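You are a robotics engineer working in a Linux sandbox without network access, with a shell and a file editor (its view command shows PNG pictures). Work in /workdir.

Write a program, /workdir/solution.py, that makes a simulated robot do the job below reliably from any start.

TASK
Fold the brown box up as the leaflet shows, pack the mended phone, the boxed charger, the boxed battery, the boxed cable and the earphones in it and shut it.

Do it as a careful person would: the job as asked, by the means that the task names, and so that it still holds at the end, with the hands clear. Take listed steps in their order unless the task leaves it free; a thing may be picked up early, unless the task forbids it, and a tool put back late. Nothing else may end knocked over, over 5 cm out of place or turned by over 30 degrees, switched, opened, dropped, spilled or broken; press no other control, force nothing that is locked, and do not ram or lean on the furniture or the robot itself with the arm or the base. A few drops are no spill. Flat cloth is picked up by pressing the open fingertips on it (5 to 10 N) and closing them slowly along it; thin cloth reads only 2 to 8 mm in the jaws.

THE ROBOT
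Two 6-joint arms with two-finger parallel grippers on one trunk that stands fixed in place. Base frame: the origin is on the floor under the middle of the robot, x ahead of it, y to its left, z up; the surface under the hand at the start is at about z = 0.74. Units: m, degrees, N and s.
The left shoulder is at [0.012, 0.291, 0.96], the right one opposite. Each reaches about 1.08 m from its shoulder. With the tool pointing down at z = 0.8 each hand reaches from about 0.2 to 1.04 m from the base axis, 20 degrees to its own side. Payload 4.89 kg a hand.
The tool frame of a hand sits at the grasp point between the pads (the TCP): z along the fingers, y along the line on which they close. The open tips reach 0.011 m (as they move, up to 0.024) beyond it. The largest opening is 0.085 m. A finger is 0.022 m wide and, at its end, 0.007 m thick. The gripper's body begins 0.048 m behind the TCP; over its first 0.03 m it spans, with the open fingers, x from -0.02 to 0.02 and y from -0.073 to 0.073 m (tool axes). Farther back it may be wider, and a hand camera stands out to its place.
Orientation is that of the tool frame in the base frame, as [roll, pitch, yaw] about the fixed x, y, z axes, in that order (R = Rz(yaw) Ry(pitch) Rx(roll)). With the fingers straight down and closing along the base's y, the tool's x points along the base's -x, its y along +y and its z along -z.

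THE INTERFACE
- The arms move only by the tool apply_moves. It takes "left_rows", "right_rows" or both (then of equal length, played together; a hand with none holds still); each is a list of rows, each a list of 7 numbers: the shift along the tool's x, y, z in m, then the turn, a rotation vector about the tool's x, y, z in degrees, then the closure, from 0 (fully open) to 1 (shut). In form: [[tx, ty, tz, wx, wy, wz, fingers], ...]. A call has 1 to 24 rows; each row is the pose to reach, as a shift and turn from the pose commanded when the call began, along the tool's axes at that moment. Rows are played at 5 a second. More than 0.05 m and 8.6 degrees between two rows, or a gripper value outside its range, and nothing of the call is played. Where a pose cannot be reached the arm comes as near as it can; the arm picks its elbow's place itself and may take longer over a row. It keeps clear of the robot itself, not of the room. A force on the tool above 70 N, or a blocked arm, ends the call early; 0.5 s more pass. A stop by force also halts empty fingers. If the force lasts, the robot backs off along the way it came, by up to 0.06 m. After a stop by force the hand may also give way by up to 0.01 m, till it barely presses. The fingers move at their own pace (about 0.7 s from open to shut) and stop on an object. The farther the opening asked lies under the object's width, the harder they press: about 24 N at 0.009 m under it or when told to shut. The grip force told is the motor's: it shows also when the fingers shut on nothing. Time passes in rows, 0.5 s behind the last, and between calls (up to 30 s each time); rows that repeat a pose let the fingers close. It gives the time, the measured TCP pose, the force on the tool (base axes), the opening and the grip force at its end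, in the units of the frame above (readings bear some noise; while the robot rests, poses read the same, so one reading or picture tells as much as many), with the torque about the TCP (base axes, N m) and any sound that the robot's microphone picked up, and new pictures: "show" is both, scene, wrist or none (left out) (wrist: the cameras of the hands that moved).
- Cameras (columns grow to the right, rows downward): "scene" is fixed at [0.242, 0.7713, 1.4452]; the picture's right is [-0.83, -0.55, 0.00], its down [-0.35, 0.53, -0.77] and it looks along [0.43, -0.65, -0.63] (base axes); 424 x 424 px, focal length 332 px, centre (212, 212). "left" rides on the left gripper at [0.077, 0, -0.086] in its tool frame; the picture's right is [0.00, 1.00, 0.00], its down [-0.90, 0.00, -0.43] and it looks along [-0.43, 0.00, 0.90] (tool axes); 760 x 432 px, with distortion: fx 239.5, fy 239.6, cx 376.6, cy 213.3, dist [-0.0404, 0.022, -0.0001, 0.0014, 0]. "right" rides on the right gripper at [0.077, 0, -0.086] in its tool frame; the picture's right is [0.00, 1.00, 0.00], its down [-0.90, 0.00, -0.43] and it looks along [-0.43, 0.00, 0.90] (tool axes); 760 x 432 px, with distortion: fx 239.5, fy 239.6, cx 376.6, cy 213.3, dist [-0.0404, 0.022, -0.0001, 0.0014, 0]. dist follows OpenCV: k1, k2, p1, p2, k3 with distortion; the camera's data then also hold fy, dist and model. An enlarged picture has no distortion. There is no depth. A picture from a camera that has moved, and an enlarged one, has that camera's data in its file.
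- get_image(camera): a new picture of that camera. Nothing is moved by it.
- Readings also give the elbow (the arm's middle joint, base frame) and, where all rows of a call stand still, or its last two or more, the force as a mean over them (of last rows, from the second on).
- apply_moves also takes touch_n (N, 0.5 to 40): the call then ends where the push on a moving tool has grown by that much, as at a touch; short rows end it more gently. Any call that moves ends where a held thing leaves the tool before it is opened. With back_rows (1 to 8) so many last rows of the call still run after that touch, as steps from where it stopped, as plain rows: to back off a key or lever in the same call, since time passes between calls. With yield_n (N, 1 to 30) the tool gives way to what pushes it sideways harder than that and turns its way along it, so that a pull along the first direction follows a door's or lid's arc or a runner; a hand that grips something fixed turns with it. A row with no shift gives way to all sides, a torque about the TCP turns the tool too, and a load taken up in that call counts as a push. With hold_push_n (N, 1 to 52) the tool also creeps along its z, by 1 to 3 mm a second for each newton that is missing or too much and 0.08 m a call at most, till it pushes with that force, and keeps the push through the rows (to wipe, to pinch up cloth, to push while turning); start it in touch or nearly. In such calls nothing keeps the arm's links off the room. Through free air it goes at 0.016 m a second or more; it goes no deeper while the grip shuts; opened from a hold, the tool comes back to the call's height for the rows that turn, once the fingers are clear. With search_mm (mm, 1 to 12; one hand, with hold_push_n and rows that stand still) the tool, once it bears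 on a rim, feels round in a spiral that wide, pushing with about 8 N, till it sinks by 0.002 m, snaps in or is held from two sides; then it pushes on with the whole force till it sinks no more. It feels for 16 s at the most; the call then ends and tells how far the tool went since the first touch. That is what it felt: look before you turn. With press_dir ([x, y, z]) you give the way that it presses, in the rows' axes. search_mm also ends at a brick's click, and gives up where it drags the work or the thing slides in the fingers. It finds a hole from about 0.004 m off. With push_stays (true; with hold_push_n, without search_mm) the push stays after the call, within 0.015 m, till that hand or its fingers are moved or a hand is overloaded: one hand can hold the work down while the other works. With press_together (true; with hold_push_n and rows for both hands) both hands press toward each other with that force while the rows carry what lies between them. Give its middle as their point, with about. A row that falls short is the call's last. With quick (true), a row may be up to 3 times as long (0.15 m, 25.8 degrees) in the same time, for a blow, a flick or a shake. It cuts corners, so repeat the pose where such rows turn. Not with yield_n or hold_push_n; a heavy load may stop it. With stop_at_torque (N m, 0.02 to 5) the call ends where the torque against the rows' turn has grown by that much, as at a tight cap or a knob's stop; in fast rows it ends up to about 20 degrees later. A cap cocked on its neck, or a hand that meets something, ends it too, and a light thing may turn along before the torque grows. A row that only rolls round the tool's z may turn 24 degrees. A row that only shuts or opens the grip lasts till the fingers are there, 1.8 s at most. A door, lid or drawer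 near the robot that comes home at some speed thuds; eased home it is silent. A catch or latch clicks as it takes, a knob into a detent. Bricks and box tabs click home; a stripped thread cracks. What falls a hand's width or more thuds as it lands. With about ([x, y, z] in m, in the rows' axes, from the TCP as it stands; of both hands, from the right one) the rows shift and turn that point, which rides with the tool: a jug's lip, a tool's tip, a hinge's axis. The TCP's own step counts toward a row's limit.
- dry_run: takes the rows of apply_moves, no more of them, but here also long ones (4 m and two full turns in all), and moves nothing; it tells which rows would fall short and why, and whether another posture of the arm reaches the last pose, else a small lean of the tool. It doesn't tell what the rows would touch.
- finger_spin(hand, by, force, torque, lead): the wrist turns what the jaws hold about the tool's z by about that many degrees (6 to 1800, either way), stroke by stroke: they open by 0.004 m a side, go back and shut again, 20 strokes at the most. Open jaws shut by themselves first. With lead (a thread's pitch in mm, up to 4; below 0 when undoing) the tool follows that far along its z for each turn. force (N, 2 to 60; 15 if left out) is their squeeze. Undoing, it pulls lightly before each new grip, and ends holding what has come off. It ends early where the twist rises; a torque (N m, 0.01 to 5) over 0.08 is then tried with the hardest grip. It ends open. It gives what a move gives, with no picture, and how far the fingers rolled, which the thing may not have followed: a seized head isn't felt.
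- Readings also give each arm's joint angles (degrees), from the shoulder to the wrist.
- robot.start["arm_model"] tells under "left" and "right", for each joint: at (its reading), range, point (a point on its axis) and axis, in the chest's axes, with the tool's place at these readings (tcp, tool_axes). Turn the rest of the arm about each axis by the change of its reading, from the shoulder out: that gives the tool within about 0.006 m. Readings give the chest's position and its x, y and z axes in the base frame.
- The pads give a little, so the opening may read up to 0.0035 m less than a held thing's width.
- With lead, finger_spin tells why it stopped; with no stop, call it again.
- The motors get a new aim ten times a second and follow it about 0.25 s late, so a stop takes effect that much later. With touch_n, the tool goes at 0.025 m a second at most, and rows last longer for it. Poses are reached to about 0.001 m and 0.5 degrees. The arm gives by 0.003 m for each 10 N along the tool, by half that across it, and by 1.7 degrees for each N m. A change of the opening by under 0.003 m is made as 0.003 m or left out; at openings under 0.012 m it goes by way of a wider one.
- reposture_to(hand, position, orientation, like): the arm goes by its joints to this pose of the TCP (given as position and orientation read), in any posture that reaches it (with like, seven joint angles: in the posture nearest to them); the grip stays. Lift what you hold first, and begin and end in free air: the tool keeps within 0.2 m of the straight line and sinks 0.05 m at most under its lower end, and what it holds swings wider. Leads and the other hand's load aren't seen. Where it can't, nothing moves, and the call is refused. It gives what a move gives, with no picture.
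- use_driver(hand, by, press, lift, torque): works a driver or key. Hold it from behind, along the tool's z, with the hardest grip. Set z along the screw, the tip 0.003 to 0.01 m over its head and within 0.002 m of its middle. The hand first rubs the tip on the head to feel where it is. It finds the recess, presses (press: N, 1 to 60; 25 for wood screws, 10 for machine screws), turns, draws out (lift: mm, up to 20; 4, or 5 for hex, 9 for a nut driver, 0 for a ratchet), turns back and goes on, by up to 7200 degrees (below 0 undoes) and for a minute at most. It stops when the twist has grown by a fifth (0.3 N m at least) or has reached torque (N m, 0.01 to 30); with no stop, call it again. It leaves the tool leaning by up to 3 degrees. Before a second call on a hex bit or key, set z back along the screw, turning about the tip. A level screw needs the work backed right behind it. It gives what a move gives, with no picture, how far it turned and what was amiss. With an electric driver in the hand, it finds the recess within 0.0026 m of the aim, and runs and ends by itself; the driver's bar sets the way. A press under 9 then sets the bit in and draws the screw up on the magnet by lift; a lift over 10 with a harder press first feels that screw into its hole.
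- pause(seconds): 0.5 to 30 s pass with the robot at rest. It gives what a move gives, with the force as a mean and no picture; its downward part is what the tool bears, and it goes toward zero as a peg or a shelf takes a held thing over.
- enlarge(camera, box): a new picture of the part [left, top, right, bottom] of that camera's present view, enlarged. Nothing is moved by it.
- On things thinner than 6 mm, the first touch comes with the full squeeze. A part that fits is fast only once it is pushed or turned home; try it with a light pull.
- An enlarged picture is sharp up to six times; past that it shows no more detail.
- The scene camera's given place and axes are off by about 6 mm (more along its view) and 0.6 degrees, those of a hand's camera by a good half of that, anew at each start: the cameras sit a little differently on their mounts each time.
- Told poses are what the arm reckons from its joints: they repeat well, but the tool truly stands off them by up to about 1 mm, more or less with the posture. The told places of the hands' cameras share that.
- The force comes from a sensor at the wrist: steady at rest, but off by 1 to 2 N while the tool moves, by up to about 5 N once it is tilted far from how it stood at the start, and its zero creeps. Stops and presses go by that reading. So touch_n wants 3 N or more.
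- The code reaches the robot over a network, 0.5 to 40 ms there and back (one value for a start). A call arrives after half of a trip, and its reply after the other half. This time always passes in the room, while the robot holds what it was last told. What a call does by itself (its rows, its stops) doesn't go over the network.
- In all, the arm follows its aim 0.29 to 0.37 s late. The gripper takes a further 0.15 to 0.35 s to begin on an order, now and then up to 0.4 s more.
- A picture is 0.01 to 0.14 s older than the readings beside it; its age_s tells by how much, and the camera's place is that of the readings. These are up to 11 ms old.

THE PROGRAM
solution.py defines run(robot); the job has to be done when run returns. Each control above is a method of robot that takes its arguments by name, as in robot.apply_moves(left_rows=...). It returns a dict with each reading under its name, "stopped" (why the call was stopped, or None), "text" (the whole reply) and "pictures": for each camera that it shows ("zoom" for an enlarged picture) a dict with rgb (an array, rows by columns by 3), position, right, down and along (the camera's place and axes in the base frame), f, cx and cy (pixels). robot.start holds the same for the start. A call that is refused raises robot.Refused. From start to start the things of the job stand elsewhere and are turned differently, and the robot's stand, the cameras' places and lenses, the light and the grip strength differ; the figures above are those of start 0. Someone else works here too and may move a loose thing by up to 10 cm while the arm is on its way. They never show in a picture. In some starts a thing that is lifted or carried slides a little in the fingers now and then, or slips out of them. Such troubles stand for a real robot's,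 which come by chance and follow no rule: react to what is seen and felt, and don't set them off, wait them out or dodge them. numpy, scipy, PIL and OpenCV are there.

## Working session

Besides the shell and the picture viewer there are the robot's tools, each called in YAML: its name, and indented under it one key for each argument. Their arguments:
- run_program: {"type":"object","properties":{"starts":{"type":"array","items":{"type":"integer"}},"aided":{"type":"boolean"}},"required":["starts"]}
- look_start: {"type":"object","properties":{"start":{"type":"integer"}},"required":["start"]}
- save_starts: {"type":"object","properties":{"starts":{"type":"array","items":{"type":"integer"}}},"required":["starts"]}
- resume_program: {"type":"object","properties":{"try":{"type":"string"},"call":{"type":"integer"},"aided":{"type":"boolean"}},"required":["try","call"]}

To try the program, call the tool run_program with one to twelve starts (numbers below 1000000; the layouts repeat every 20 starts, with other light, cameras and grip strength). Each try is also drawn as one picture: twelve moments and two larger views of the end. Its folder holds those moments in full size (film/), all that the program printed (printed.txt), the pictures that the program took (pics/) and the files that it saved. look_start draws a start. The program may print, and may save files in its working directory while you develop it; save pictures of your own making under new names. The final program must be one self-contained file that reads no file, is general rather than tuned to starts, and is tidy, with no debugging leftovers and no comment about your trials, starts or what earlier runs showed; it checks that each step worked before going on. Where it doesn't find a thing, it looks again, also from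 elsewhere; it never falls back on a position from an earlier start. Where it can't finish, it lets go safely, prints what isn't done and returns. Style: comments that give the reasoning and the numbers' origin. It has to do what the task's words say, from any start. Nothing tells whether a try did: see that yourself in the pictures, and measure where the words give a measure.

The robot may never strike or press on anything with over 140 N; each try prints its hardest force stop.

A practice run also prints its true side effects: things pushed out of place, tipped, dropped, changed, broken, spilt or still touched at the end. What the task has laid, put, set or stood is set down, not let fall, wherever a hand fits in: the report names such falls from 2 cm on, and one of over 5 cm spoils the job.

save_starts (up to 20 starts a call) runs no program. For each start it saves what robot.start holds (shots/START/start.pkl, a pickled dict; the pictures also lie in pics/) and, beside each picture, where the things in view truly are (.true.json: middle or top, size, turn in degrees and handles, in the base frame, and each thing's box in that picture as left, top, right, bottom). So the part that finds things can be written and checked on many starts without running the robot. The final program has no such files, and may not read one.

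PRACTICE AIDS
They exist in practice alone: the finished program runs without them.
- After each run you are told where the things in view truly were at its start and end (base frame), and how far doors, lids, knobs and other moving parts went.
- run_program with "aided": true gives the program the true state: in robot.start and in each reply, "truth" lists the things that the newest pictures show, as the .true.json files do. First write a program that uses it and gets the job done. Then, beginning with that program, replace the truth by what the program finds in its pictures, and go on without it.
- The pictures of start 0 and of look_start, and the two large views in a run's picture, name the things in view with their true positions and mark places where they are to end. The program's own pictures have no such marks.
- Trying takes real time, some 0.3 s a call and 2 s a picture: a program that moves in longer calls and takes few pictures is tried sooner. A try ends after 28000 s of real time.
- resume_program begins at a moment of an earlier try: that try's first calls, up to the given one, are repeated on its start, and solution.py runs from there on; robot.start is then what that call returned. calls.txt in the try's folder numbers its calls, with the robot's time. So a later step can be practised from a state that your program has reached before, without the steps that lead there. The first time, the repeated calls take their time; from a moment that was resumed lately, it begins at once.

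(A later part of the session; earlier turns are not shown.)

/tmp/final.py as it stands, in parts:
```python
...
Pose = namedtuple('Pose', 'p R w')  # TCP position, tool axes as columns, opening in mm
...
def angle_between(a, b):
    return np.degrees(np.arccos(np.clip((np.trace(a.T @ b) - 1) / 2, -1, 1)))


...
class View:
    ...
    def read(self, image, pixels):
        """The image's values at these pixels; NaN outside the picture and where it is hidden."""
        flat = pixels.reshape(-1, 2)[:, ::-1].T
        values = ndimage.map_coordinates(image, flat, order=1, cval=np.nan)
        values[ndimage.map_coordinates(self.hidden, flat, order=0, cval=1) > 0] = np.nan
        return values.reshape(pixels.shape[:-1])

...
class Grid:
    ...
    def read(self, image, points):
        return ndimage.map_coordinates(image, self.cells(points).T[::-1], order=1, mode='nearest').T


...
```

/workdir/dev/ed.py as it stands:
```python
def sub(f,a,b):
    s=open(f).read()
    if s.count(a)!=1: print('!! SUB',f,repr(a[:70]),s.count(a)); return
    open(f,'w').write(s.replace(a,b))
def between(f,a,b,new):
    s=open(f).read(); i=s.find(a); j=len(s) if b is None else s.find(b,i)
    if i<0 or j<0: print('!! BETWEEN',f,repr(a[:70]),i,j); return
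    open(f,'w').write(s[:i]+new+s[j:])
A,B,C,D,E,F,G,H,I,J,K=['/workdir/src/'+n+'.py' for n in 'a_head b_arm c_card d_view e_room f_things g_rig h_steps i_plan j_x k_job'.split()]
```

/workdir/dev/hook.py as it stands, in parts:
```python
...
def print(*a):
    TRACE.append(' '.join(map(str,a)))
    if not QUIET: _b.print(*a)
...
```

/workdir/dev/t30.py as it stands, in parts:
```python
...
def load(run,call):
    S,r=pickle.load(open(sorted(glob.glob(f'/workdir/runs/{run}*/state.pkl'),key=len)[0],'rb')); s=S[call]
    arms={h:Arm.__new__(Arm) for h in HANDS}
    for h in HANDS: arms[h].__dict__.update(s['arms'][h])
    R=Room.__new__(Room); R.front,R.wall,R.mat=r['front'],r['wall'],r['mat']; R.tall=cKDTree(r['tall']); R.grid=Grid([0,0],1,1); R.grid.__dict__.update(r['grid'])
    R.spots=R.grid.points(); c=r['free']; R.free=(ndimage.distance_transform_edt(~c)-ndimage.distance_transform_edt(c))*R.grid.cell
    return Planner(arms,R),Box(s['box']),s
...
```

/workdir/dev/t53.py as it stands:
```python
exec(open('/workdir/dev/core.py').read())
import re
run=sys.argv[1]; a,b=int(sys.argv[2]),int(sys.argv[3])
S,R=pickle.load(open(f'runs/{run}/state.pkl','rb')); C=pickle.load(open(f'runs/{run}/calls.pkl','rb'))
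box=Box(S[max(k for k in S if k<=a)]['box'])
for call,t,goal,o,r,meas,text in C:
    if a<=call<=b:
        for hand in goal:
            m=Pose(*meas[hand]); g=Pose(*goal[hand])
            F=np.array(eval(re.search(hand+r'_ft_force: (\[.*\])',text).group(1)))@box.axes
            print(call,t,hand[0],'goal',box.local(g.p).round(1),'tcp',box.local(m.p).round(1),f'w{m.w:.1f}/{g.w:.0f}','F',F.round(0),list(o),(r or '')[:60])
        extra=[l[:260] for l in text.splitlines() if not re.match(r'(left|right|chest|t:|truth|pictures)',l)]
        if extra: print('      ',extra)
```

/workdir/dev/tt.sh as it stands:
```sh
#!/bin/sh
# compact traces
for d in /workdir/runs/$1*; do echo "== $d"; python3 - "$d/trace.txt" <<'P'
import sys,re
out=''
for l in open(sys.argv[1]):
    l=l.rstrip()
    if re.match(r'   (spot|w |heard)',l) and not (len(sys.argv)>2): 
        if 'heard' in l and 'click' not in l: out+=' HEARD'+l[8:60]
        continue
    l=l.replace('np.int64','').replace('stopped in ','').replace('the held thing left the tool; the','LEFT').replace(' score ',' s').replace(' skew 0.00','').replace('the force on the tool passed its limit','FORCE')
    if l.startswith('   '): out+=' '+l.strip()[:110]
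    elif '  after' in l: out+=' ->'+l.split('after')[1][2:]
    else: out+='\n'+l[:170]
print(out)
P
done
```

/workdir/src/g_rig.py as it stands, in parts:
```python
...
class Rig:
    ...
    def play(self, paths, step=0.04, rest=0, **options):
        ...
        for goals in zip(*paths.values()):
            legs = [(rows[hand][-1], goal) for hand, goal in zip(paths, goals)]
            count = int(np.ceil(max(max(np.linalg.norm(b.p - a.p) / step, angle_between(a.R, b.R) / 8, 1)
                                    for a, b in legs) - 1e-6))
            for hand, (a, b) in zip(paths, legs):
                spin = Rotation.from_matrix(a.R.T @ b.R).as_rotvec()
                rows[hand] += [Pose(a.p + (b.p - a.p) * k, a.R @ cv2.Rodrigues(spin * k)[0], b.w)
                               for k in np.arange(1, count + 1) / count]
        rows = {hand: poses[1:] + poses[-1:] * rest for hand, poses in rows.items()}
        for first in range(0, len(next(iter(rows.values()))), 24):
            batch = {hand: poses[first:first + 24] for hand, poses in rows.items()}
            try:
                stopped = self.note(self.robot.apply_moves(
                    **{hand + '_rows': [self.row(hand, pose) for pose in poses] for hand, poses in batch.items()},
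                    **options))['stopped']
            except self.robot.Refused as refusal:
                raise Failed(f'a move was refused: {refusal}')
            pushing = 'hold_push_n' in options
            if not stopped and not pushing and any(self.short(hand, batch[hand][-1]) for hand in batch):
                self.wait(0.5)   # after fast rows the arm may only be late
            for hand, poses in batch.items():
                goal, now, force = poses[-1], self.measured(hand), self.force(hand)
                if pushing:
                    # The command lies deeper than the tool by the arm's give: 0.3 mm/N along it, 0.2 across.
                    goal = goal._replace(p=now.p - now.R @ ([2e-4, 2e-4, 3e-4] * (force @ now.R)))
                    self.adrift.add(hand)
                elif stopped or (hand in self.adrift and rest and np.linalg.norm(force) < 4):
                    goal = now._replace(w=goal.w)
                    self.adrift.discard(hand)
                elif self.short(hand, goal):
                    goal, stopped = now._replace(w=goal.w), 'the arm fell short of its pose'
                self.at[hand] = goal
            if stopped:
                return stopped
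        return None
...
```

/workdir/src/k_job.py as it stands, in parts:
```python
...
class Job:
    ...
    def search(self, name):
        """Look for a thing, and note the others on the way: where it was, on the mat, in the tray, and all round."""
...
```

```bash
cd /workdir && python3 - <<'EOF'
exec(open('dev/ed.py').read())
sub(G,"""        rows = {hand: poses[1:] + poses[-1:] * rest for hand, poses in rows.items()}
""","""        # A hand that is adrift is where it was told to be again once it has moved off and stands free.
        settling = {hand for hand, poses in rows.items() if rest and np.linalg.norm(poses[-1].p - poses[0].p) > 0.008}
        rows = {hand: poses[1:] + poses[-1:] * rest for hand, poses in rows.items()}
""")
sub(G,"elif stopped or (hand in self.adrift and rest and np.linalg.norm(force) < 4):","elif stopped or (hand in self.adrift & settling and np.linalg.norm(force) < 4):")
EOF
grep -n "adrift" src/*.py; dev/tq.sh 095_start56 | cut -c1-200; dev/tq.sh 095_start44 | cut -c1-200
```

```text
src/g_rig.py:11:        self.adrift = set()    # hands whose command has crept in a push, by an amount that is not told
src/g_rig.py:58:        # A hand that is adrift is where it was told to be again once it has moved off and stands free.
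src/g_rig.py:77:                    self.adrift.add(hand)
src/g_rig.py:78:                elif stopped or (hand in self.adrift & settling and np.linalg.norm(force) < 4):
src/g_rig.py:80:                    self.adrift.discard(hand)
src/g_rig.py:91:        return hand not in self.adrift and off > 0.006 + 0.0004 * np.linalg.norm(self.force(hand))
== 095_start56 err ok ['bw=45/45']  l=12/14 l=62/62 l=90/91
   SHORT#168 r n1
   inner wall: the right hand was stopped: the arm fell short of its pose
   AGAIN 444 #173 inner wall by left score 30 v0 skew 0.00 pin (35, - after:  r err=[2.3, -0.9],-0.3 fw=87/90 wt=47/78 iw=44/101 rfe=82/90
   SHORT#199 l n1
   inner wall: the left hand was stopped: the arm fell short of its pose
   AGAIN 520 #204 inner wall by right score 27 v3 skew 0.00 pin (35,  after:  l err=[2.1, -0.3],-0.0 fw=89/90 wt=50/78 iw=44/101 rfe=82/90
   SHORT#229 r n1
   inner wall: the right hand was stopped: the arm fell short of its pose
== 095_start44 err ok ['bw=45/45']  l=16/17 l=64/62 l=90/91
   left wing: the edge of the left wing was not where it was seen
      stop 609.5 row 3 (left hand): the force on the tool passed its limit a
   SHORT#234 l n1
   AGAIN 618 #238 left wing by right score 21 v0 skew 0.05 pin (192,  after:  l err=[-0.1, -0.8],-0.0 lw=2/0
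   AGAIN 763 #288 flap by right score 10 v5 skew 0.22 pin (160, 70) 3 after:  r err=[-3.0, -0.1],-0.3 f=98/99
```

```bash
cd /workdir && cat src/k_job.py | sed -n 1,330p
```

```text
# ---------------------------------------------------------------------------------------------- the job

class Job:
    """Looks, plans, acts and checks, step by step."""

    def __init__(self, robot):
        self.rig = Rig(robot)
        self.planner = Planner(self.rig.arms, Bench())
        self.box = Box.flat(0.6, 0, 0)   # only the middle of the first search
        self.pinned = None               # the hand that pins the box down, and how
        self.seen_by = None              # the hand whose camera has seen the box since it was pinned
        self.stages = leaflet()          # the steps that are still to be made
        self.failed = defaultdict(list)  # for each step and thing the plans that came to nothing
        self.things = {}                 # where each thing was last seen

    # ---- getting about

    def way(self, hand, goal, **options):
        return self.planner.route(hand, self.rig.at[hand], goal, self.rig.balls(OTHER[hand]), self.box, **options)

    def travel(self, hand, goal, load=None, insist=True):
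        """Take a hand to a pose. With insist the other arm gives way if need be, unless it is holding the box."""
        other = OTHER[hand]
        path = self.way(hand, goal, load=load)
        if path is None and insist and not self.pinned:
            hulls = self.rig.arms[hand].hull([self.rig.at[hand], goal])[0]
            self.travel(other, self.planner.rest(other, self.box, hulls), insist=False)
            path = self.way(hand, goal, load=load)
        if path is None:
            raise Failed(f'there is no free way for the {hand} hand')
        self.rig.move(hand, *path, step=0.04 if load is None else 0.025, rest=1)

    def pins(self, hand):
        return bool(self.pinned) and self.pinned[0] == hand

    def unpin(self):
        """The working hand goes first, since its arm may lie over the other."""
        if self.pinned:
            hand = self.pinned[0]
            try:
                self.park(OTHER[hand])
            finally:
                self.pinned = None
                self.rise(hand)

    def park(self, hand):
        if self.pins(hand):
            self.unpin()
        rest = self.planner.rest(hand, self.box, self.rig.balls(OTHER[hand])[None] if self.pinned else None)
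        if np.linalg.norm(rest.p - self.rig.at[hand].p) > 0.08:
            self.travel(hand, rest)

    def rise(self, hand):
        """Let go of whatever card the hand has and go straight up until the fingertips are over the walls."""
        rig = self.rig
        if self.pins(hand):
            return
        if 0.5 < rig.width(hand) < 20 and rig.at[hand].w < rig.width(hand):
            rig.grip(hand, 32)
        low = TABLE + 0.105 - rig.at[hand].p[2]
        if low > 0:
            rig.play({hand: [raised(rig.at[hand], low)]}, 0.015, rest=1)

    def look(self, hand, eye, target, points, roll=None, views=()):
        """A picture of the points from near eye, but not from where the given views were taken.

        If the hand can get to no such place, it looks from where it is.
        """
        rig = self.rig
        rolling = (rig.arms[hand].roll(*rig.at[hand][:2]), 1500) if roll is None else (roll, 150)
        poses = self.planner.viewpoints(hand, rig.balls(OTHER[hand]), self.box, eye, target, points, *rolling,
                                        [view.place[0] for view in views])
        for pose, effort in [(pose, 0) for pose in poses[:12]] + [(pose, 300) for pose in poses[:16:4]]:
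            path = self.way(hand, pose, effort=effort)
            if path and not rig.play({hand: path}, rest=1):
                break
        return rig.view(hand)

    # ---- the first look round

    def find_blank(self):
        """Search the start pictures for the blank, then new ones from wherever the hands can look."""
        rig = self.rig
        views = [rig.view(camera, picture) for camera, picture in rig.robot.start['pictures'].items()]
        for hand, way in ((None, 0), ('left', 30), ('right', -30), ('left', -10), ('right', 10)):
            if hand:
                target = rig.arms[hand].base * [1, 1, 0] + 0.6 * heading(way) + Z * TABLE
                views += [self.look(hand, target - 0.25 * heading(way) + 0.4 * Z, target, target[None])]
                self.park(hand)
                views += [rig.view('scene')]
            guesses = search_box(views, self.box, 0.6, range(0, 360, 5))
            box, _ = max((fit_box(views, guess) for guess in guesses), key=lambda fit: fit[1])
            box, share = fit_box(views, box, calibrate=True)
            if share > 0.6:
                self.box = box
                return views
        raise Failed('the flat box was not found')

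    def locate(self, views, box, creases=()):
        """The box fitted to the views; if it is not where it was, it is searched for in a hand's breadth round it."""
        fits = [fit_box(views, box, creases)]
        if fits[0][1] < 0.7:
            fits += [fit_box(views, guess, creases)
                     for guess in search_box(views, box, 0.16, box['yaw'] + np.arange(-45, 46, 5))]
        return max(fits, key=lambda fit: fit[1])

    def note_place(self, box):
        """The box has come to lie elsewhere, and what is packed has gone along."""
        self.things.update({name: thing._replace(foot=box.world(self.box.local(thing.foot)),
                                                 yaw=thing.yaw + box['yaw'] - self.box['yaw'])
                            for name, thing in self.things.items() if thing.packed(self.box)})
        self.box = box

    def box_has_moved(self, views):
        """Take the box's new place if these views show it more than their own error of 1 cm from the old."""
        box, share = self.locate(views, self.box)
        if share < 0.6 or moved(box, self.box) < 0.01:
            return False
        self.note_place(box)
        return True

    def calibrate(self, hand):
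        """Find the error of a hand camera's mount: turned about, it shifts the blank the other way."""
        for _ in range(3):
            middle, rim = self.box.world([50, 0, 0]), self.box.rim()
            home = unit((self.rig.arms[hand].base - middle) * [1, 1, 0])
            views = [self.look(hand, middle + back * home + height * Z, middle, rim, roll)
                     for back, height, roll in ((0.16, 0.33, 0), (0.03, 0.29, 110), (0.03, 0.29, -110))]
            self.box = self.locate(views[-1:], self.box)[0]
            for _ in range(2):
                self.box = fit_box(views, self.box, calibrate=True)[0]
            # Had the blank been moved between the pictures, each would put it somewhere else.
            singles = [fit_box([view], self.box) for view in views]
            if all(share > 0.6 and moved(box, self.box) < 0.002 for box, share in singles):
                return views
            self.rig.mounts[hand] = np.zeros(6)
        raise Failed(f'the pictures of the {hand} camera do not agree')

    def look_beyond(self, hand, bearing):
        """Two pictures 4 cm apart of what stands behind or beside the blank; shut fingers hide less of it."""
        middle = self.box.world([50, 0, 0])
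        home = unit((self.rig.arms[hand].base - middle) * [1, 1, 0])
        eye, back = middle + 0.18 * home + 0.33 * Z, turn(Z, bearing) @ home
        pair = []
        for shift in np.outer((-0.02, 0.02), np.cross(Z, back)):
            self.travel(hand, aimed(eye + shift, eye + shift - 0.38 * back - 0.33 * Z, back)._replace(w=0.0))
            self.rig.wait(1)
            pair.append(self.rig.view(hand))
        return pair

    def survey(self):
        """Find the blank, set the hand cameras right on it, and map what the arms have to keep clear of."""
        views = self.find_blank()
        pairs = [self.look_beyond('left', bearing) for bearing in (0, 45)]
        views += [pair[0] for pair in pairs] + self.calibrate('left')
        self.park('left')
        self.planner.room = Room(views, pairs, self.box)
        anchors = self.calibrate('right')
        mat = self.planner.room.mat
        views += anchors
        views += [self.look('right', (mat.mean(0) + self.box.world([0, 0, 0])) / 2 + 0.36 * Z, mat.mean(0), mat)]
        self.park('right')
        views.append(self.rig.view('scene'))
        fit_box(anchors + views[-1:], self.box, calibrate=True)
        self.planner.room = Room(views, pairs, self.box)

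    # ---- folding

    def inspect(self, hand, step, before=None):
        """Look where the box lies. After a try at the step, with the box as it was before, read its creases too.

        One silhouette fits a panel at more than one angle, so the creases take two viewpoints.
        """
        creases = step.creases if before else []
        wanted = np.isin(RIM_PANEL, [list(PANELS).index(name) for name in step.creases])
        points = np.vstack([self.box.rim()[::4], self.box.rim()[wanted], self.box.but(step.result).rim()[wanted]])
        for up in (0, 70, 150):
            views, box = [], self.box
            for aside in ([-60, -40], [60, 40]) if before else ([-up, 0],):
                views.append(self.look(hand, box.world(np.add(step.eye, [*aside, up])), box.world(step.focus),
                                       points, views=views))
            box, share = self.locate(views, box, creases)
            if before:
                starts = [{name: state[name] for name in creases}
                          for state in (self.box, before, step.result, *step.mishaps)]
                box, share = self.locate(views, read_creases(views, box.but(starts[0]), creases, starts), creases)
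            if share > 0.6:
                self.box = box
                return views
        raise Failed('the box is not to be seen')

    def pin(self, hand, pin):
        """Press a fingertip on the box. 30 N holds it against the edge preloads, which are up to 16 N."""
        rig = self.rig
        self.travel(hand, pinning(self.box, pin, 75))
        rig.touch(hand, pinning(self.box, pin, 14), 5, 0.005) or rig.touch(hand, pinning(self.box, pin, -3))
        if rig.measured(hand).p[2] > pinning(self.box, pin, 14).p[2]:
            raise Failed('the finger that was to hold the box came down on something else')
        rig.push(hand, -Z, 30, 12)
        self.pinned = hand, pin

    def attempt(self, step, plan):
        """One try at a step: pin the box, have the working hand look for itself, and go."""
        rig, hand, other = self.rig, plan.hand, OTHER[plan.hand]
        if not (self.pins(other) and self.pinned[1] is plan.pin and rig.force(other)[2] > 15
                and np.linalg.norm(rig.measured(other).p - pinning(self.box, plan.pin).p) < 0.012):
            self.unpin()
            self.park(hand)
            self.pin(other, plan.pin)
            self.seen_by = None
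        if self.seen_by != hand:
            before = self.box
            self.inspect(hand, step)
            if moved(before, self.box) > 0.008:
                raise Failed('the box has been moved')
        self.travel(hand, step.keys(self.box, plan.variant)[0])
        step.do(self, hand, plan.variant)

    def make(self, todo, later):
        """Make the steps of a stage, the one with most room first, each until a picture shows it done."""
        tries = 0
        while todo:
            plans = [(self.planner.plan(step, self.box, self.pinned, self.failed[step.name]), step) for step in todo]
            plan, step = max(plans, key=lambda entry: entry[0].score if entry[0] else -1)
            tries += 1
            if tries > 5:
                raise Failed(f'the {step.name} would not fold')
            if plan is None or (plan.score < 0.004 and tries == 1):
                self.relocate(todo, later)
                continue
            before = self.box
            try:
                self.attempt(step, plan)
            except Failed as trouble:
                print(f'{step.name}: {trouble}')
                if self.pinned:
                    self.rise(plan.hand)
                else:
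                    self.withdraw()
            views = self.inspect(plan.hand, step, before)
            self.seen_by = plan.hand
            if step.done(self.box):
                # Edges that lie on card are read less well than the step sets them.
                angles = {name: np.clip(self.box[name], angle - step.leeway, angle + step.leeway)
                          for name, angle in step.result.items()}
                self.box = self.locate(views, self.box.but(angles))[0]
                todo.remove(step)
                tries = 0
            else:
                self.failed[step.name].append(plan)

    def relocate(self, steps, later):
        """Slide the box to where there is room for these steps, and if possible for the later ones too."""
        self.withdraw()
        find = self.planner.relocation
        for goal in find(self.box, steps + later, 0.12) or find(self.box, steps, 0.6) or find(self.box, steps, 0.6, 0):
            found = self.planner.slide(self.box, goal)
            if found is None:
                return
            self.park(OTHER[found[0]])
            self.slide(*found, goal)
            self.rise(found[0])
            self.inspect(found[0], steps[0])
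            self.seen_by = found[0]

    def slide(self, hand, poses, goal):
        """Take the box along, by a side that stands up or else under the open fingertips."""
        rig = self.rig
        if self.box.handles():
            self.travel(hand, raised(poses[0], 0.06)._replace(w=40.0))
            if rig.touch(hand, poses[0]._replace(w=40.0), 5, 0.005):
                return
            rig.grip(hand, 0)
            rig.play({hand: poses[1:]}, 0.008, rest=2)
            rig.grip(hand, 40)
        else:
            self.travel(hand, raised(poses[0], 0.06))
            rig.touch(hand, raised(poses[0], -0.008), 4, 0.004)
            rig.play({hand: [rig.at[hand]]}, rest=5, hold_push_n=12)
            level = [raised(pose, (rig.at[hand].p - pose.p)[2]) for pose in poses[1:]]
            rig.play({hand: level}, 0.005, rest=3, hold_push_n=12)
        self.note_place(goal)

    def fold(self):
        while self.stages:
            self.make(self.stages[0], [step for steps in self.stages[1:] for step in steps] + [Shut()])
            del self.stages[0]
        # Where both hands can shut the box, either can also pack it; and it is best moved while it is empty.
        if not self.planner.workable(Shut(), self.box):
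            self.relocate([Shut()], [])

    # ---- packing

    def finder(self, view):
        return Finder(view, self.box, self.planner.room, self.things)

    def spot(self, view, near, reach, names, least=CLEARLY):
        """Note where these things lie if the view shows them near a point; returns the names of those that it does."""
        finder, seen = self.finder(view), []
        for name in names:
            finding = finder.find(name, near, reach, self.things[name].lie if name in self.things else 'face up')
            if finding.gain > least:
                self.things[name] = finding.thing
                seen.append(name)
        return seen

    def overlook(self, target, reach=0.13, height=0.28, views=()):
        """A picture of the bench round a point, by the hand that is nearer."""
        hand = min(HANDS, key=lambda hand: np.linalg.norm(self.rig.arms[hand].base - target))
        self.park(OTHER[hand])
        return self.look(hand, target + Z * height, target,
                         np.array([target + reach * heading(way) for way in range(0, 360, 30)] + [target]), views=views)

    def seek(self, name, place):
        """The finding of a thing round this place, however it lies, that a second picture bears out; or None.

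        Chance patterns and wrong ways to lie put it elsewhere when they are seen from elsewhere.
        """
        view = self.overlook(place)
        if np.linalg.norm(place - self.box.world([0, 0, 0])) < 0.1:
            self.box_has_moved([view])
        self.spot(view, place, 0.24, [other for other in KINDS if other != name])
        finder = self.finder(view)
        best = max((finder.find(name, place, 0.24, lie) for lie in LIES),
                   key=lambda finding: finding.score * (finding.gain > FAINTLY))
        if best.gain <= FAINTLY:
            return None
        finders = finder, self.finder(self.overlook(best.thing.foot, 0.04, 0.2, [view]))
        agreed = []
        for lie in LIES:
```

```bash
cd /workdir && grep -n "left wing" runs/095_start44/trace.txt | cut -c1-200; python3 dev/t53.py 095_start44 220 238 | cut -c1-330
```

```text
21:566 #215 left wing by left score 28 v2 skew 0.00 pin (192, -70) 25
22:left wing: the edge of the left wing was not where it was seen
26:618 #238 left wing by right score 21 v0 skew 0.05 pin (192, -40) 50
220 584.1 r goal [192.  -79.9  35.2] tcp [192.4 -80.   34.9] w0.0/0 F [ 0. -1. -1.] ['touch_n'] 
221 585.8 r goal [192.  -79.9  18.2] tcp [192.6 -80.   27.9] w0.0/0 F [ 0. -1. -0.] ['touch_n'] stopped in row 6 (right hand): the force on the tool changed
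       ["stopped in row 6 (right hand): the force on the tool changed by as much as was asked; the commanded pose now lies on the row's line, as far along as the tool got"]
222 589.0 r goal [192.6 -80.   27.9] tcp [192.4 -80.2  27.2] w0.0/0 F [-7. -3. 29.] ['hold_push_n', 'push_stays', 'press_dir'] 
223 592.8 l goal [191.3  54.7 170.6] tcp [189.5  52.8 172.6] w84.8/85 F [-0. -1. -0.] [] 
225 596.9 l goal [193.7 107.   86.8] tcp [193.8 103.7  87.8] w84.8/85 F [-0. -1.  0.] [] 
226 597.9 l goal [193.8 104.   23.8] tcp [194.7 100.5  25.2] w84.8/85 F [-0. -1.  1.] [] 
227 599.9 l goal [193.8 104.    5.8] tcp [194.2 100.5  15.7] w85.0/85 F [ 1. -1.  2.] ['touch_n'] stopped in row 7 (left hand): the force on the tool changed 
       ["stopped in row 7 (left hand): the force on the tool changed by as much as was asked; the commanded pose now lies on the row's line, as far along as the tool got"]
228 602.9 l goal [194.2 100.5  15.7] tcp [195.3  43.   16.6] w85.0/85 F [-0. -0.  1.] ['hold_push_n', 'push_stays', 'press_dir'] 
229 604.7 l goal [195.4  43.   16.3] tcp [195.2  11.7  16.3] w85.0/85 F [-0. -0.  0.] ['hold_push_n', 'push_stays', 'press_dir'] 
230 606.5 l goal [195.2  11.8  16.2] tcp [196.5  -9.9  17.1] w83.2/85 F [-3. 15.  4.] ['hold_push_n', 'push_stays', 'press_dir'] 
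231 608.5 l goal [197.2 -12.9 105. ] tcp [189.7  -7.6  69.6] w76.8/85 F [ 11.   9. -58.] [] 
232 609.5 l goal [143.7  22.1 299.6] tcp [187.8  -4.5 110. ] w85.0/85 F [-0.  9. 10.] [] stopped in row 3 (left hand): the force on the tool passed i
       ['stops so far: 1, the hardest at 73 N', 'stopped in row 3 (left hand): the force on the tool passed its limit at 73 N (the readings are from after the stop) (hand on the other arm); the commanded pose is now the measured one']
234 613.4 l goal [119.8 -28.9 312.3] tcp [120.1 -39.3 283.2] w85.0/85 F [ 0. -0.  0.] [] the arm fell short of its pose
       ['stops so far: 1, the hardest at 73 N']
235 615.8 l goal [ 48.8  60.  304.3] tcp [ 48.6  60.1 305.7] w85.0/85 F [ 1. -0. -0.] [] 
       ['stops so far: 1, the hardest at 73 N']
237 618.1 l goal [202.   75.3 165. ] tcp [200.8  75.7 164.7] w85.0/85 F [ 0. -1.  0.] [] 
       ['stops so far: 1, the hardest at 73 N']
```

```bash
cd /workdir && cat src/k_job.py | sed -n 330,600p; cat src/z_run.py
```

```text
        for lie in LIES:
            one, two = (finder.find(name, best.thing.foot, 0.04, lie) for finder in finders)
            if min(one.gain, two.gain) > FAINTLY / 2 and np.linalg.norm(one.thing.foot - two.thing.foot) < 0.015:
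                # Part of a thing that lies face up may pass for the whole of it lying otherwise, by up to a tenth.
                agreed.append(two._replace(score=(one.score + two.score) * (1.1 if lie == 'face up' else 1)))
        return max(agreed, key=lambda finding: finding.score, default=None)

    def search(self, name):
        """Look for a thing, and note the others on the way: where it was, on the mat, in the tray, and all round."""
        mat, tray = self.planner.room.mat.mean(0), self.box.world([0, 0, 0])
        places = [self.things.pop(name).foot] if name in self.things else []
        places += [mat, tray, (mat + tray) / 2]
        places += [middle + 0.16 * heading(way) for middle in (mat, tray) for way in (45, 225, 135, 315)]
        best = Finding(0, FAINTLY, None)
        for place in places:
            best = max(best, self.seek(name, place) or best, key=lambda finding: finding.gain)
            if best.gain > CLEARLY:
                break
        if best.thing is None:
            raise Failed(f'the {name} was not found')
        self.things[name] = best.thing

    def planned(self, way, name, *more):
        """What the planner makes of a thing among the others, with the other hand in its waiting place."""
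        waiting = {hand: self.rig.arms[hand].hull([self.planner.rest(hand, self.box)])[0][0] for hand in HANDS}
        others = [thing for thing in self.things.values() if thing.name != name]
        plan = way(self.things[name], others, self.box, waiting, *more)
        if plan is None:
            raise NoRoom('no hand has room for it')
        return plan

    def make_room(self, name):
        """If a thing has come to lie close beside the box or under its lid, slide the box away from it."""
        foot = self.things[name].foot
        if self.box.covers(foot) or np.linalg.norm((self.box.rim() - foot)[:, :2], axis=1).min() > 0.09:
            return False
        for thing in self.things.values():
            if not thing.packed(self.box):
                self.planner.room.keep_clear(thing.foot, 0.09 if thing.name == name else 0.04)
        self.relocate([Shut()], [])
        return True

    def topple(self, name):
        """A thing that a fall has left standing would keep the lid open, so it is tipped over first."""
        hand, poses = self.planned(self.planner.toppling, name)
        self.park(OTHER[hand])
        self.travel(hand, raised(poses[0], CARRY))
        if not self.rig.touch(hand, poses[0], 4, 0.004):
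            self.rig.touch(hand, poses[-1], 6, 0.003)
        self.rise(hand)

    def approach(self, name):
        """Go to just over a thing and take a last look, since it may have been moved. Returns the plan for it."""
        for _ in range(3):
            plan, seen = self.planned(self.planner.transfer, name, self.failed[name]), self.things[name]
            self.park(OTHER[plan.hand])
            self.travel(plan.hand, raised(seen.gripped(plan.hold, plan.spare, plan.tilt), CARRY))
            if not self.spot(self.rig.view(plan.hand), seen.foot, 0.04, [name], FAINTLY):
                raise Failed('it is no longer where it was')
            # The outline is the same either way round.
            turned = wrap(2 * (self.things[name].yaw - seen.yaw)) / 2
            thing = self.things[name] = self.things[name]._replace(yaw=seen.yaw + turned)
            if np.linalg.norm(thing.corners() - seen.corners(), axis=1).max() < 0.015:
                return plan
        raise Failed('it lies differently in every picture')

    def holds(self, name, plan):
        """Empty jaws reach the opening asked without force. The pads give, and a carton does too."""
        return (self.rig.readings[plan.hand + '_grip_force'] > 3
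                and abs(self.rig.width(plan.hand) - self.things[name].size[plan.hold[0]]) < 7)

    def pick(self, name, plan):
        rig, hand, thing = self.rig, plan.hand, self.things[name]
        pose = thing.gripped(plan.hold, plan.spare, plan.tilt)
        rig.move(hand, raised(pose, 0.045), step=0.015)
        touched = rig.touch(hand, raised(pose, 0.006), 4, 0.004) or rig.touch(hand, pose, 4)
        if touched and rig.measured(hand).p[2] > pose.p[2] + 0.005:
            raise Failed('the fingers came down on something')
        # Cartons get the least squeeze that the jaws have; the phone is heavier and can take more. The nearly
        # square carton may be 4 mm narrower than it was taken for.
        for narrower in (0, 4):
            rig.grip(hand, thing.size[plan.hold[0]] - narrower - (9 if thing.size[0] > 100 else 5))
            if self.holds(name, plan):
                break
        else:
            raise Failed('the fingers did not close on it as they should')
        rig.move(hand, raised(rig.at[hand], 0.015), step=0.004, rest=2)
        rig.move(hand, raised(pose, CARRY)._replace(w=rig.at[hand].w), step=0.012)
        if not self.holds(name, plan):
            raise Failed('it slipped out')

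    def set_down(self, hand, pose, allowed):
        """Lower the held thing until it touches, and let go if that is within allowed (m) over the pose."""
        rig = self.rig
        closed = pose._replace(w=rig.at[hand].w)
        touched = rig.touch(hand, raised(closed, 0.009), 3, 0.004) or rig.touch(hand, raised(closed, -0.009), 3)
        high = rig.measured(hand).p[2] - pose.p[2]
        if touched and high < allowed:
            rig.grip(hand, pose.w)
        rig.move(hand, raised(rig.at[hand], CARRY - high), step=0.012, rest=1)
        return touched and high < allowed

    def place(self, name, plan):
        rig, hand, thing = self.rig, plan.hand, self.things[name]
        grip = thing.gripped(plan.hold, 0)
        load = (thing.sole() - grip.p) @ grip.R
        for allowed in (0.008, 0.008, 0.016, 0.016):
            over = raised(thing.put(self.box, plan.slot).gripped(plan.hold, 0), CARRY)
            self.travel(hand, over._replace(w=rig.at[hand].w), load)
            if not self.holds(name, plan):
                raise Failed('it slipped out')
            # The box is loose as well, so the hand looks at it once more before it goes in.
            if self.box_has_moved([rig.view(hand), rig.view('scene')]):
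                plan = self.planned(self.planner.transfer, name, [], (hand, plan.hold))
                continue
            goal = thing.put(self.box, plan.slot)
            if self.set_down(hand, goal.gripped(plan.hold, 8), allowed):
                self.things[name] = goal
                return
        raise Failed('it would not go down into the tray')

    def put_back(self, name, plan):
        """After a failure: set the thing down where it came from if it is still held, and open the hand."""
        rig, hand, thing = self.rig, plan.hand, self.things[name]
        if self.holds(name, plan):
            home = thing.gripped(plan.hold, plan.spare, plan.tilt)
            self.rise(hand)
            self.travel(hand, raised(home, CARRY)._replace(w=rig.at[hand].w))
            self.set_down(hand, home, CARRY)
        else:
            self.things[name] = thing._replace(foot=rig.at[hand].p * [1, 1, 0] + Z * TABLE)   # where to look first
        if rig.at[hand].p[2] < TABLE + 0.06:
            rig.grip(hand, min(max(rig.width(hand) + 8, rig.at[hand].w), OPEN))
        self.rise(hand)

    def shows_packed(self, view, name):
        return (name in self.things and self.spot(view, self.things[name].foot, 0.03, [name], FAINTLY)
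                and self.things[name].packed(self.box))

    def bring(self, name):
        """Pack one thing. Whatever goes wrong, it is looked for again and taken from where it then lies."""
        for attempt in range(7):
            if attempt or name not in self.things:
                self.search(name)
            plan = None
            try:
                if self.things[name].lie not in ('face up', 'face down'):
                    self.topple(name)
                    continue
                plan = self.approach(name)
                self.failed[name].append(plan)
                self.pick(name, plan)
                self.failed[name].pop()
                self.place(name, plan)
                if (self.shows_packed(self.rig.view(plan.hand), name)
                        or self.shows_packed(self.overlook(self.things[name].foot, 0.05), name)):
                    return
            except Failed as trouble:
                print(f'{name}: {trouble}')
                if plan:
                    self.put_back(name, plan)
                elif isinstance(trouble, NoRoom) and attempt and not self.make_room(name):
                    break   # there may be room once its neighbours are packed
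        raise Failed(f'the {name} could not be packed')

    def unpacked(self):
        """The things that two pictures of the tray do not show lying well inside it."""
        names = list(KINDS)
        for aside in ([-30, 0, 0], [-50, 50, 0]):
            view = self.overlook(self.box.world(aside), height=0.3)
            self.box_has_moved([view])
            names = [name for name in names if not self.shows_packed(view, name)]
            if not names:
                break
        return names

    def pack(self):
        mat = self.planner.room.mat.mean(0)
        self.spot(self.overlook(mat), mat, 0.24, KINDS)
        # The fingers have to keep clear of a thing's neighbours, so all are looked for before any is taken.
        for name in KINDS:
            if name not in self.things:
                with suppress(Failed):
                    self.search(name)
        names = [name for name in KINDS if name not in self.things or not self.things[name].packed(self.box)]
        for _ in range(3):
            for name in names:
                try:
                    self.bring(name)
                except Failed as trouble:
                    print(trouble)
            names = self.unpacked()
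            if not names:
                return
        raise Failed('not in the box: ' + ', '.join(names))

    # ---- shutting

    def carry_lid(self, step):
        plan = self.planner.plan(step, self.box, failed=self.failed[step.name])
        if plan is None:
            return self.relocate([step], [])
        self.failed[step.name].append(plan)   # counts only if the lid is still open after this
        for hand, pose in step.keys(self.box, plan.variant)[0].items():
            self.travel(hand, pose, insist=False)
        step.carry(self, plan.variant)

    def tuck(self, step):
        step.landed = False
        hand, way = max(((hand, step.tucking(self.box, flip)) for hand in HANDS for flip in (1, -1)),
                        key=lambda option: self.planner.follow(*option)[1])
        self.park(OTHER[hand])
        self.travel(hand, way[0])
        for pose in way[1:]:
            if self.rig.play({hand: [pose]}, 0.004, rest=2, touch_n=15):
                break
        self.rise(hand)

    def shut(self):
        rig, step = self.rig, Shut()
        for tries in itertools.count():
            hand, R = self.planner.pressing(step, self.box)
            self.park(OTHER[hand])
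            # Seen from low down on the near side, a lid that gapes by a few millimetres stands out against the bench.
            step.eye = (0, 240 * np.sign(self.box.local(rig.arms[hand].base)[1]), 200)
            self.inspect(hand, step, self.box)
            if step.done(self.box):
                return
            if tries == 7:
                raise Failed('the lid does not stay shut')
            try:
                if step.landed:
                    self.tuck(step)
                elif self.box['lid'] > 55:
                    step.press(self, hand, R)
                    self.rise(hand)
                else:
                    self.park(hand)
                    self.carry_lid(step)
            except Failed as trouble:
                print(f'lid: {trouble}')

    def withdraw(self):
        """Both hands let go of the card and go to their waiting places."""
        for action, hand in itertools.product((self.rise, self.park), HANDS):
            try:
                action(hand)
            except Failed as trouble:
                print(trouble)


def run(robot):
    job = Job(robot)
    todo = [('finding the box', job.survey), ('folding it', job.fold),
            ('packing it', job.pack), ('shutting it', job.shut)]
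    setbacks = 0
    while todo and setbacks < 3:
        try:
            todo[0][1]()
            todo, setbacks = todo[1:], 0
        except Failed as trouble:
            print(f'{todo[0][0]}: {trouble}')
            setbacks += 1
        job.withdraw()
    print('Not done: ' + ', '.join(name for name, _ in todo) if todo else 'The box is folded, packed and shut.')
```

```bash
cd /workdir && dev/tt.sh 095_start44 | cut -c1-170 | sed -n 8,30p; python3 dev/t53.py 095_start44 176 226 | grep " l goal" | cut -c1-200; python3 dev/t53.py 095_start44 238 252 | grep " r goal" | cut -c1-200
```

```text
173 #76 left ears by left s30 v0 pin (0, -70) 25 -> err=[1.2, -1.4],-0.2 ls=89/88 lfe=87/84 lbe=86/83
262 #104 right ears by right s22 v0 pin (0, 40) 25 -> err=[-0.8, -0.7],0.1 rs=90/89 rfe=90/87 rbe=111/89
342 #131 front wall by right s18 v0 skew 0.14 pin (35, 40) 38 -> err=[-0.8, -1.2],-0.1 fw=47/51 wt=43/42 iw=6/1
407 #156 inner wall by left s30 v0 pin (35, -40) 25 stop 460.3 row 5 (left hand): LEFT comman stop 463.5 row 5 (left hand): LEFT comman -> err=[0.1, -2.1],-0.1 fw=90/89 w
492 #191 right wing by right s29 v1 skew 0.04 pin (192, 70) 25 -> err=[-2.7, 0.2],-0.1 rw=56/58
566 #215 left wing by left s28 v2 pin (192, -70) 25
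left wing: the edge of the left wing was not where it was seen stop 609.5 row 3 (left hand): FORCE a SHORT#234 l n10 F0 j[34.4, 44.6, 0.0, 48.9, 104.8, 97.6, 90.9] -> err
618 #238 left wing by right s21 v0 skew 0.05 pin (192, -40) 50 -> err=[-1.9, -0.7],0.0 lw=56/59
687 #263 flap by right s11 v4 skew 0.22 pin (160, 70) 38 -> err=[-3.0, -0.1],-0.3 f=98/99 pinF30 d3
763 #288 flap by right s10 v5 skew 0.22 pin (160, 70) 38 -> err=[-2.9, -0.0],-0.1 f=99/100
800 #297 back wall by right s30 v0 pin (0, 40) 25 -> err=[-2.0, -0.2],-0.2 bw=45/45 l=16/0
891 relocated [-19.  -2.] 0 cpu 0 err=[-0.4, -1.5],-0.2
packing it #335
901 #339 mended phone right (1, 1, 0, 4) 20 t0 (46, 38, 90) s30
935 #357 boxed charger right (0, 1, 0, 4) 20 t0 (-18, 0, 90) s26
965 #373 boxed battery right (1, 1, 0, (6)) 20 t0 (-18, -65, 90) s29
995 #389 boxed cable right (1, 1, 0, 4) 20 t0 (-18, 65, 90) s22
1024 #405 earphones right (1, 1, 0, 4) 20 t0 (48, -44, 90) s13
shutting it #422 -> err=[-0.3, -2.5],0.1 bw=45/45 l=16/17 lw=58/59 rw=60/58 -> err=[-0.1, -2.9],0.1 bw=89/90 l=64/62 f=92/100 lw=88/87 rw=88/95 -> err=[-0.3, -2.7],0.1 bw
The box is folded, packed and shut.
176 467.2 l goal [-69.6  -1.3  36. ] tcp [-69.9  -0.6  37.2] w27.6/21 F [-2.  0.  3.] [] 
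177 469.7 l goal [-73.6  -1.3  38. ] tcp [-75.4  -0.8  38.7] w15.6/13 F [-5.  2.  3.] [] 
178 472.1 l goal [-78.2  -1.3  38.9] tcp [-77.2  -1.   39.1] w11.2/1 F [ 4.  2. -1.] [] 
179 473.5 l goal [-79.3  -1.3  38.7] tcp [-78.1  -1.2  38.8] w9.2/0 F [ 7.  1. -2.] [] 
180 476.3 l goal [-79.3  -1.3  38.7] tcp [-78.3  -2.2  30.4] w9.6/0 F [-2.  1. 23.] ['hold_push_n', 'push_stays', 'press_dir'] 
181 477.5 l goal [-78.3  -2.2  30.4] tcp [-78.6  -2.1  30.3] w9.6/0 F [ 4. -2.  8.] [] 
182 480.2 l goal [-78.3  -2.2  30.4] tcp [-78.8  -2.   30.9] w30.4/30 F [ 0. -1.  0.] [] 
183 481.4 l goal [-78.8  -2.   90.9] tcp [-79.8  -1.4  86.6] w30.4/30 F [-0. -1. -0.] [] 
184 482.8 l goal [-77.4  -1.3  85.4] tcp [-78.4  -0.3  81.3] w0.0/0 F [ 0. -1.  0.] [] 
185 484.4 l goal [-77.4  -1.3  65.4] tcp [-78.6  -0.8  72.8] w0.0/0 F [ 1. -1.  1.] ['touch_n'] stopped in row 6 (left hand): the force on the tool changed 
186 487.0 l goal [-78.6  -0.8  72.8] tcp [-77.3  -0.9  71.3] w0.0/0 F [-5.  2. 27.] ['hold_push_n', 'push_stays', 'press_dir'] 
187 488.2 l goal [-77.4  -1.3 105.4] tcp [-78.9  -0.7 102. ] w0.0/0 F [ 0. -1. -0.] [] 
188 489.9 l goal [-96.5 -63.5 167.2] tcp [-97.2 -64.2 166.6] w84.8/85 F [ 0. -1. -0.] [] 
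190 492.2 l goal [ -9.7 -18.2 198.4] tcp [-10.1 -17.9 197.8] w84.8/85 F [ 0. -1.  0.] [] 
192 499.4 l goal [-262.5  272.6  300.1] tcp [-261.9  272.6  299.8] w84.8/85 F [ 0. -0.  0.] [] 
195 511.0 l goal [185.4  76.9  96.2] tcp [185.8  76.5  95.4] w0.0/0 F [ 0. -0. -1.] [] 
196 514.2 l goal [185.4  76.9  35.2] tcp [185.1  77.3  34.4] w0.0/0 F [ 0. -0.  0.] ['touch_n'] 
197 515.9 l goal [185.4  76.9  18.2] tcp [185.   77.3  29.4] w0.0/0 F [ 0. -0.  0.] ['touch_n'] stopped in row 6 (left hand): the force on the tool changed 
198 519.1 l goal [185.   77.3  29.4] tcp [184.7  77.5  28.4] w0.0/0 F [-8. -0. 30.] ['hold_push_n', 'push_stays', 'press_dir'] 
217 572.8 l goal [187.2  76.7 105. ] tcp [184.6  76.9  96.3] w0.0/0 F [-0. -0. -1.] [] 
218 576.4 l goal [-262.5  272.6  300.1] tcp [-261.9  273.7  299.2] w85.0/85 F [ 0. -2. -0.] [] 
223 592.8 l goal [189.6  58.3 170.6] tcp [187.8  56.3 172.6] w84.8/85 F [-0. -1. -0.] [] 
225 596.9 l goal [191.7 110.5  86.8] tcp [191.8 107.2  87.8] w84.8/85 F [-0. -1.  0.] [] 
226 597.9 l goal [191.7 107.5  23.8] tcp [192.6 104.   25.2] w84.8/85 F [-0. -1.  1.] [] 
240 625.7 r goal [190.  -76.1 105. ] tcp [190.1 -83.2 146.6] w0.0/0 F [ 1. -1. -1.] [] 
241 629.3 r goal [  10.2 -449.   300.1] tcp [  10.  -448.6  300.2] w85.0/85 F [ 0. -0.  0.] [] 
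247 648.6 r goal [191.3  54.7 170.6] tcp [190.3  55.4 170.2] w85.0/85 F [-0. -0.  2.] [] 
249 651.9 r goal [209.4 110.4  86.8] tcp [208.7 111.1  85.9] w85.0/85 F [-0. -0.  1.] [] 
250 652.9 r goal [209.4 107.4  23.8] tcp [208.7 107.5  23. ] w85.0/85 F [-0.  0.  1.] [] 
251 655.1 r goal [209.4 107.4   5.8] tcp [209.1 107.2  11.7] w85.0/85 F [-0. -0.  0.] ['touch_n'] stopped in row 9 (right hand): the force on the tool changed
252 658.2 r goal [209.1 107.2  11.7] tcp [208.8 101.7  12.4] w85.0/85 F [ 3. 14.  0.] ['hold_push_n', 'push_stays', 'press_dir'] 
```

```bash
cd /workdir && cat > dev/t54.py <<'EOF'
exec(open('/workdir/dev/core.py').read())
import re
rows=[]
for run in sorted(glob.glob('runs/'+sys.argv[1]+'*')):
    C=pickle.load(open(f'{run}/calls.pkl','rb'))
    for i,(call,t,goal,o,r,meas,text) in enumerate(C):
        if o.get('touch_n') and not r or True:
          for hand in goal:
            m=Pose(*meas[hand]); g=Pose(*goal[hand])
            F=np.array(eval(re.search(hand+r'_ft_force: (\[.*\])',text).group(1)))
            nxt=C[i+1] if i+1<len(C) else None
            if not r and 'hold_push_n' not in o and np.linalg.norm(F)<4 and nxt and hand in nxt[2] and nxt[3].get('touch_n'):
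                rows.append((1000*np.linalg.norm(m.p-g.p),angle_between(m.R,g.R),run[5:],call,hand,(1000*(m.p-g.p)).round(1)))
d=np.array([r[0] for r in rows]); a=np.array([r[1] for r in rows])
print(len(d),np.percentile(d,[10,50,75,90,95,99]).round(1),np.percentile(a,[50,90,99,100]).round(2))
for r in sorted(rows,key=lambda r:-r[0])[:40]: print(f'{r[0]:.1f} {r[1]:.2f}',*r[2:])
EOF
python3 dev/t54.py 095
```

```text
835 [0.4 0.9 1.4 1.9 2.2 3.7] [0.28 0.46 0.73 2.24]
6.0 1.25 095_start46 173 left [-1.5  1.4 -5.6]
5.6 0.29 095_start52 161 left [-1.8  2.6 -4.6]
5.5 2.24 095_start70 174 right [-1.5  1.3 -5.1]
5.1 1.21 095_start77 174 left [-1.1  1.1 -4.9]
5.1 0.41 095_start48 175 left [-0.3  1.7 -4.8]
4.3 0.41 095_start44 184 left [-0.5  1.3 -4.1]
3.8 0.74 095_start44 226 left [-0.3 -3.6  1.4]
3.8 0.58 095_start45 233 left [-1.  -3.6 -0.6]
3.8 0.50 095_start44 347 right [-2.8 -0.3 -2.6]
3.5 1.34 095_start45 165 right [-0.1 -1.  -3.3]
3.4 0.49 095_start67 184 left [-1.9 -0.7 -2.8]
3.3 0.50 095_start44 350 right [-2.2 -0.3 -2.5]
3.3 0.32 095_start40 215 left [ 2.6  2.  -0. ]
3.3 0.30 095_start40 354 left [-0.1 -1.2  3. ]
3.2 0.57 095_start77 294 right [-2.6 -1.6  0.6]
3.1 2.10 095_start73 175 right [ 1.1  0.1 -2.9]
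3.0 0.21 095_start70 117 left [2.5 1.7 0.1]
3.0 0.14 095_start67 235 right [-1.9 -0.3 -2.2]
2.9 0.53 095_start77 297 right [-2.4 -1.5  0.6]
2.9 0.43 095_start44 142 right [ 0.1 -1.9 -2.1]
2.8 0.30 095_start70 369 right [ 0.3 -0.5  2.8]
2.8 0.37 095_start52 261 left [ 0.8 -1.7  2.1]
2.8 0.21 095_start70 116 left [ 2.5  1.2 -0.1]
2.8 0.30 095_start40 355 left [ 0.1 -1.1  2.5]
2.8 0.41 095_start70 63 right [ 2.  -1.1 -1.5]
2.7 0.33 095_start56 327 right [-1.2  1.1 -2.1]
2.6 0.24 095_start70 121 left [ 1.7  1.8 -0.5]
2.5 0.21 095_start70 122 left [ 1.8  1.6 -0.1]
2.4 0.63 095_start52 294 right [ 1.5 -1.7  1. ]
2.4 0.31 095_start77 241 right [1.7 0.1 1.7]
2.4 0.54 095_start56 303 right [-1.7  0.6 -1.6]
2.4 0.39 095_start46 191 right [-1.4  1.8  0.7]
2.4 0.32 095_start70 368 right [ 0.4 -0.1  2.4]
2.4 0.57 095_start73 400 left [0.6 2.  1.2]
2.3 0.45 095_start44 359 right [ 2.1 -0.8  0.6]
2.3 0.21 095_start70 126 left [2.1 1.  0.2]
2.3 0.39 095_start44 160 right [-0.8 -2.1 -0.3]
2.3 0.32 095_start73 193 left [ 1.1 -1.4  1.4]
2.2 0.11 095_start59 267 right [-1.3  1.5 -1.1]
2.2 0.37 095_start48 189 left [-0.1  1.6  1.6]
```

```bash
cd /workdir && cat > dev/t55.py <<'EOF'
exec(open('/workdir/dev/core.py').read())
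import re
rows=[]
for run in sorted(glob.glob('runs/09*')+glob.glob('runs/08*')):
    try: C=pickle.load(open(f'{run}/calls.pkl','rb'))
    except Exception: continue
    for i,(call,t,goal,o,r,meas,text) in enumerate(C[:-1]):
        n=C[i+1]
        if o.get('touch_n')==3 and r and n[3].get('hold_push_n') in (13,14,16):
            hand=list(goal)[0]; m=Pose(*meas[hand]); g=Pose(*goal[hand])
            rows.append((1000*(m.p[2]-g.p[2])-6,run[5:],call))
d=np.array([r[0] for r in rows]); print(len(d),np.percentile(d,[0,1,10,50,90,99,100]).round(1))
for r in sorted(rows,key=lambda r:-r[0])[:12]: print(f'{r[0]:.1f}',*r[1:])
EOF
python3 dev/t55.py; grep -n "CARD\b" src/a_head.py src/c_card.py | head -3
```

```text
217 [-0.7 -0.   1.   1.5  2.   2.9  3.9]
3.9 095_start44 227
3.3 088_start25 208
2.9 088_start25 64
2.7 088_start25 134
2.3 088_start35 148
2.3 095_start73 40
2.2 088_start27 66
2.2 088_start27 261
2.2 088_start32 64
2.2 088_start33 241
2.2 088_start35 227
2.2 088_start35 344
src/c_card.py:3:CARD = 3.0      # thickness; the creases lie at half of it
src/c_card.py:36:    return {name: Panel(parent, np.array([*hinge, CARD / 2]), out, np.array(outline, float))
src/c_card.py:55:BALANCE = np.array([68, 0, CARD])   # the middle of the blank's weight
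```

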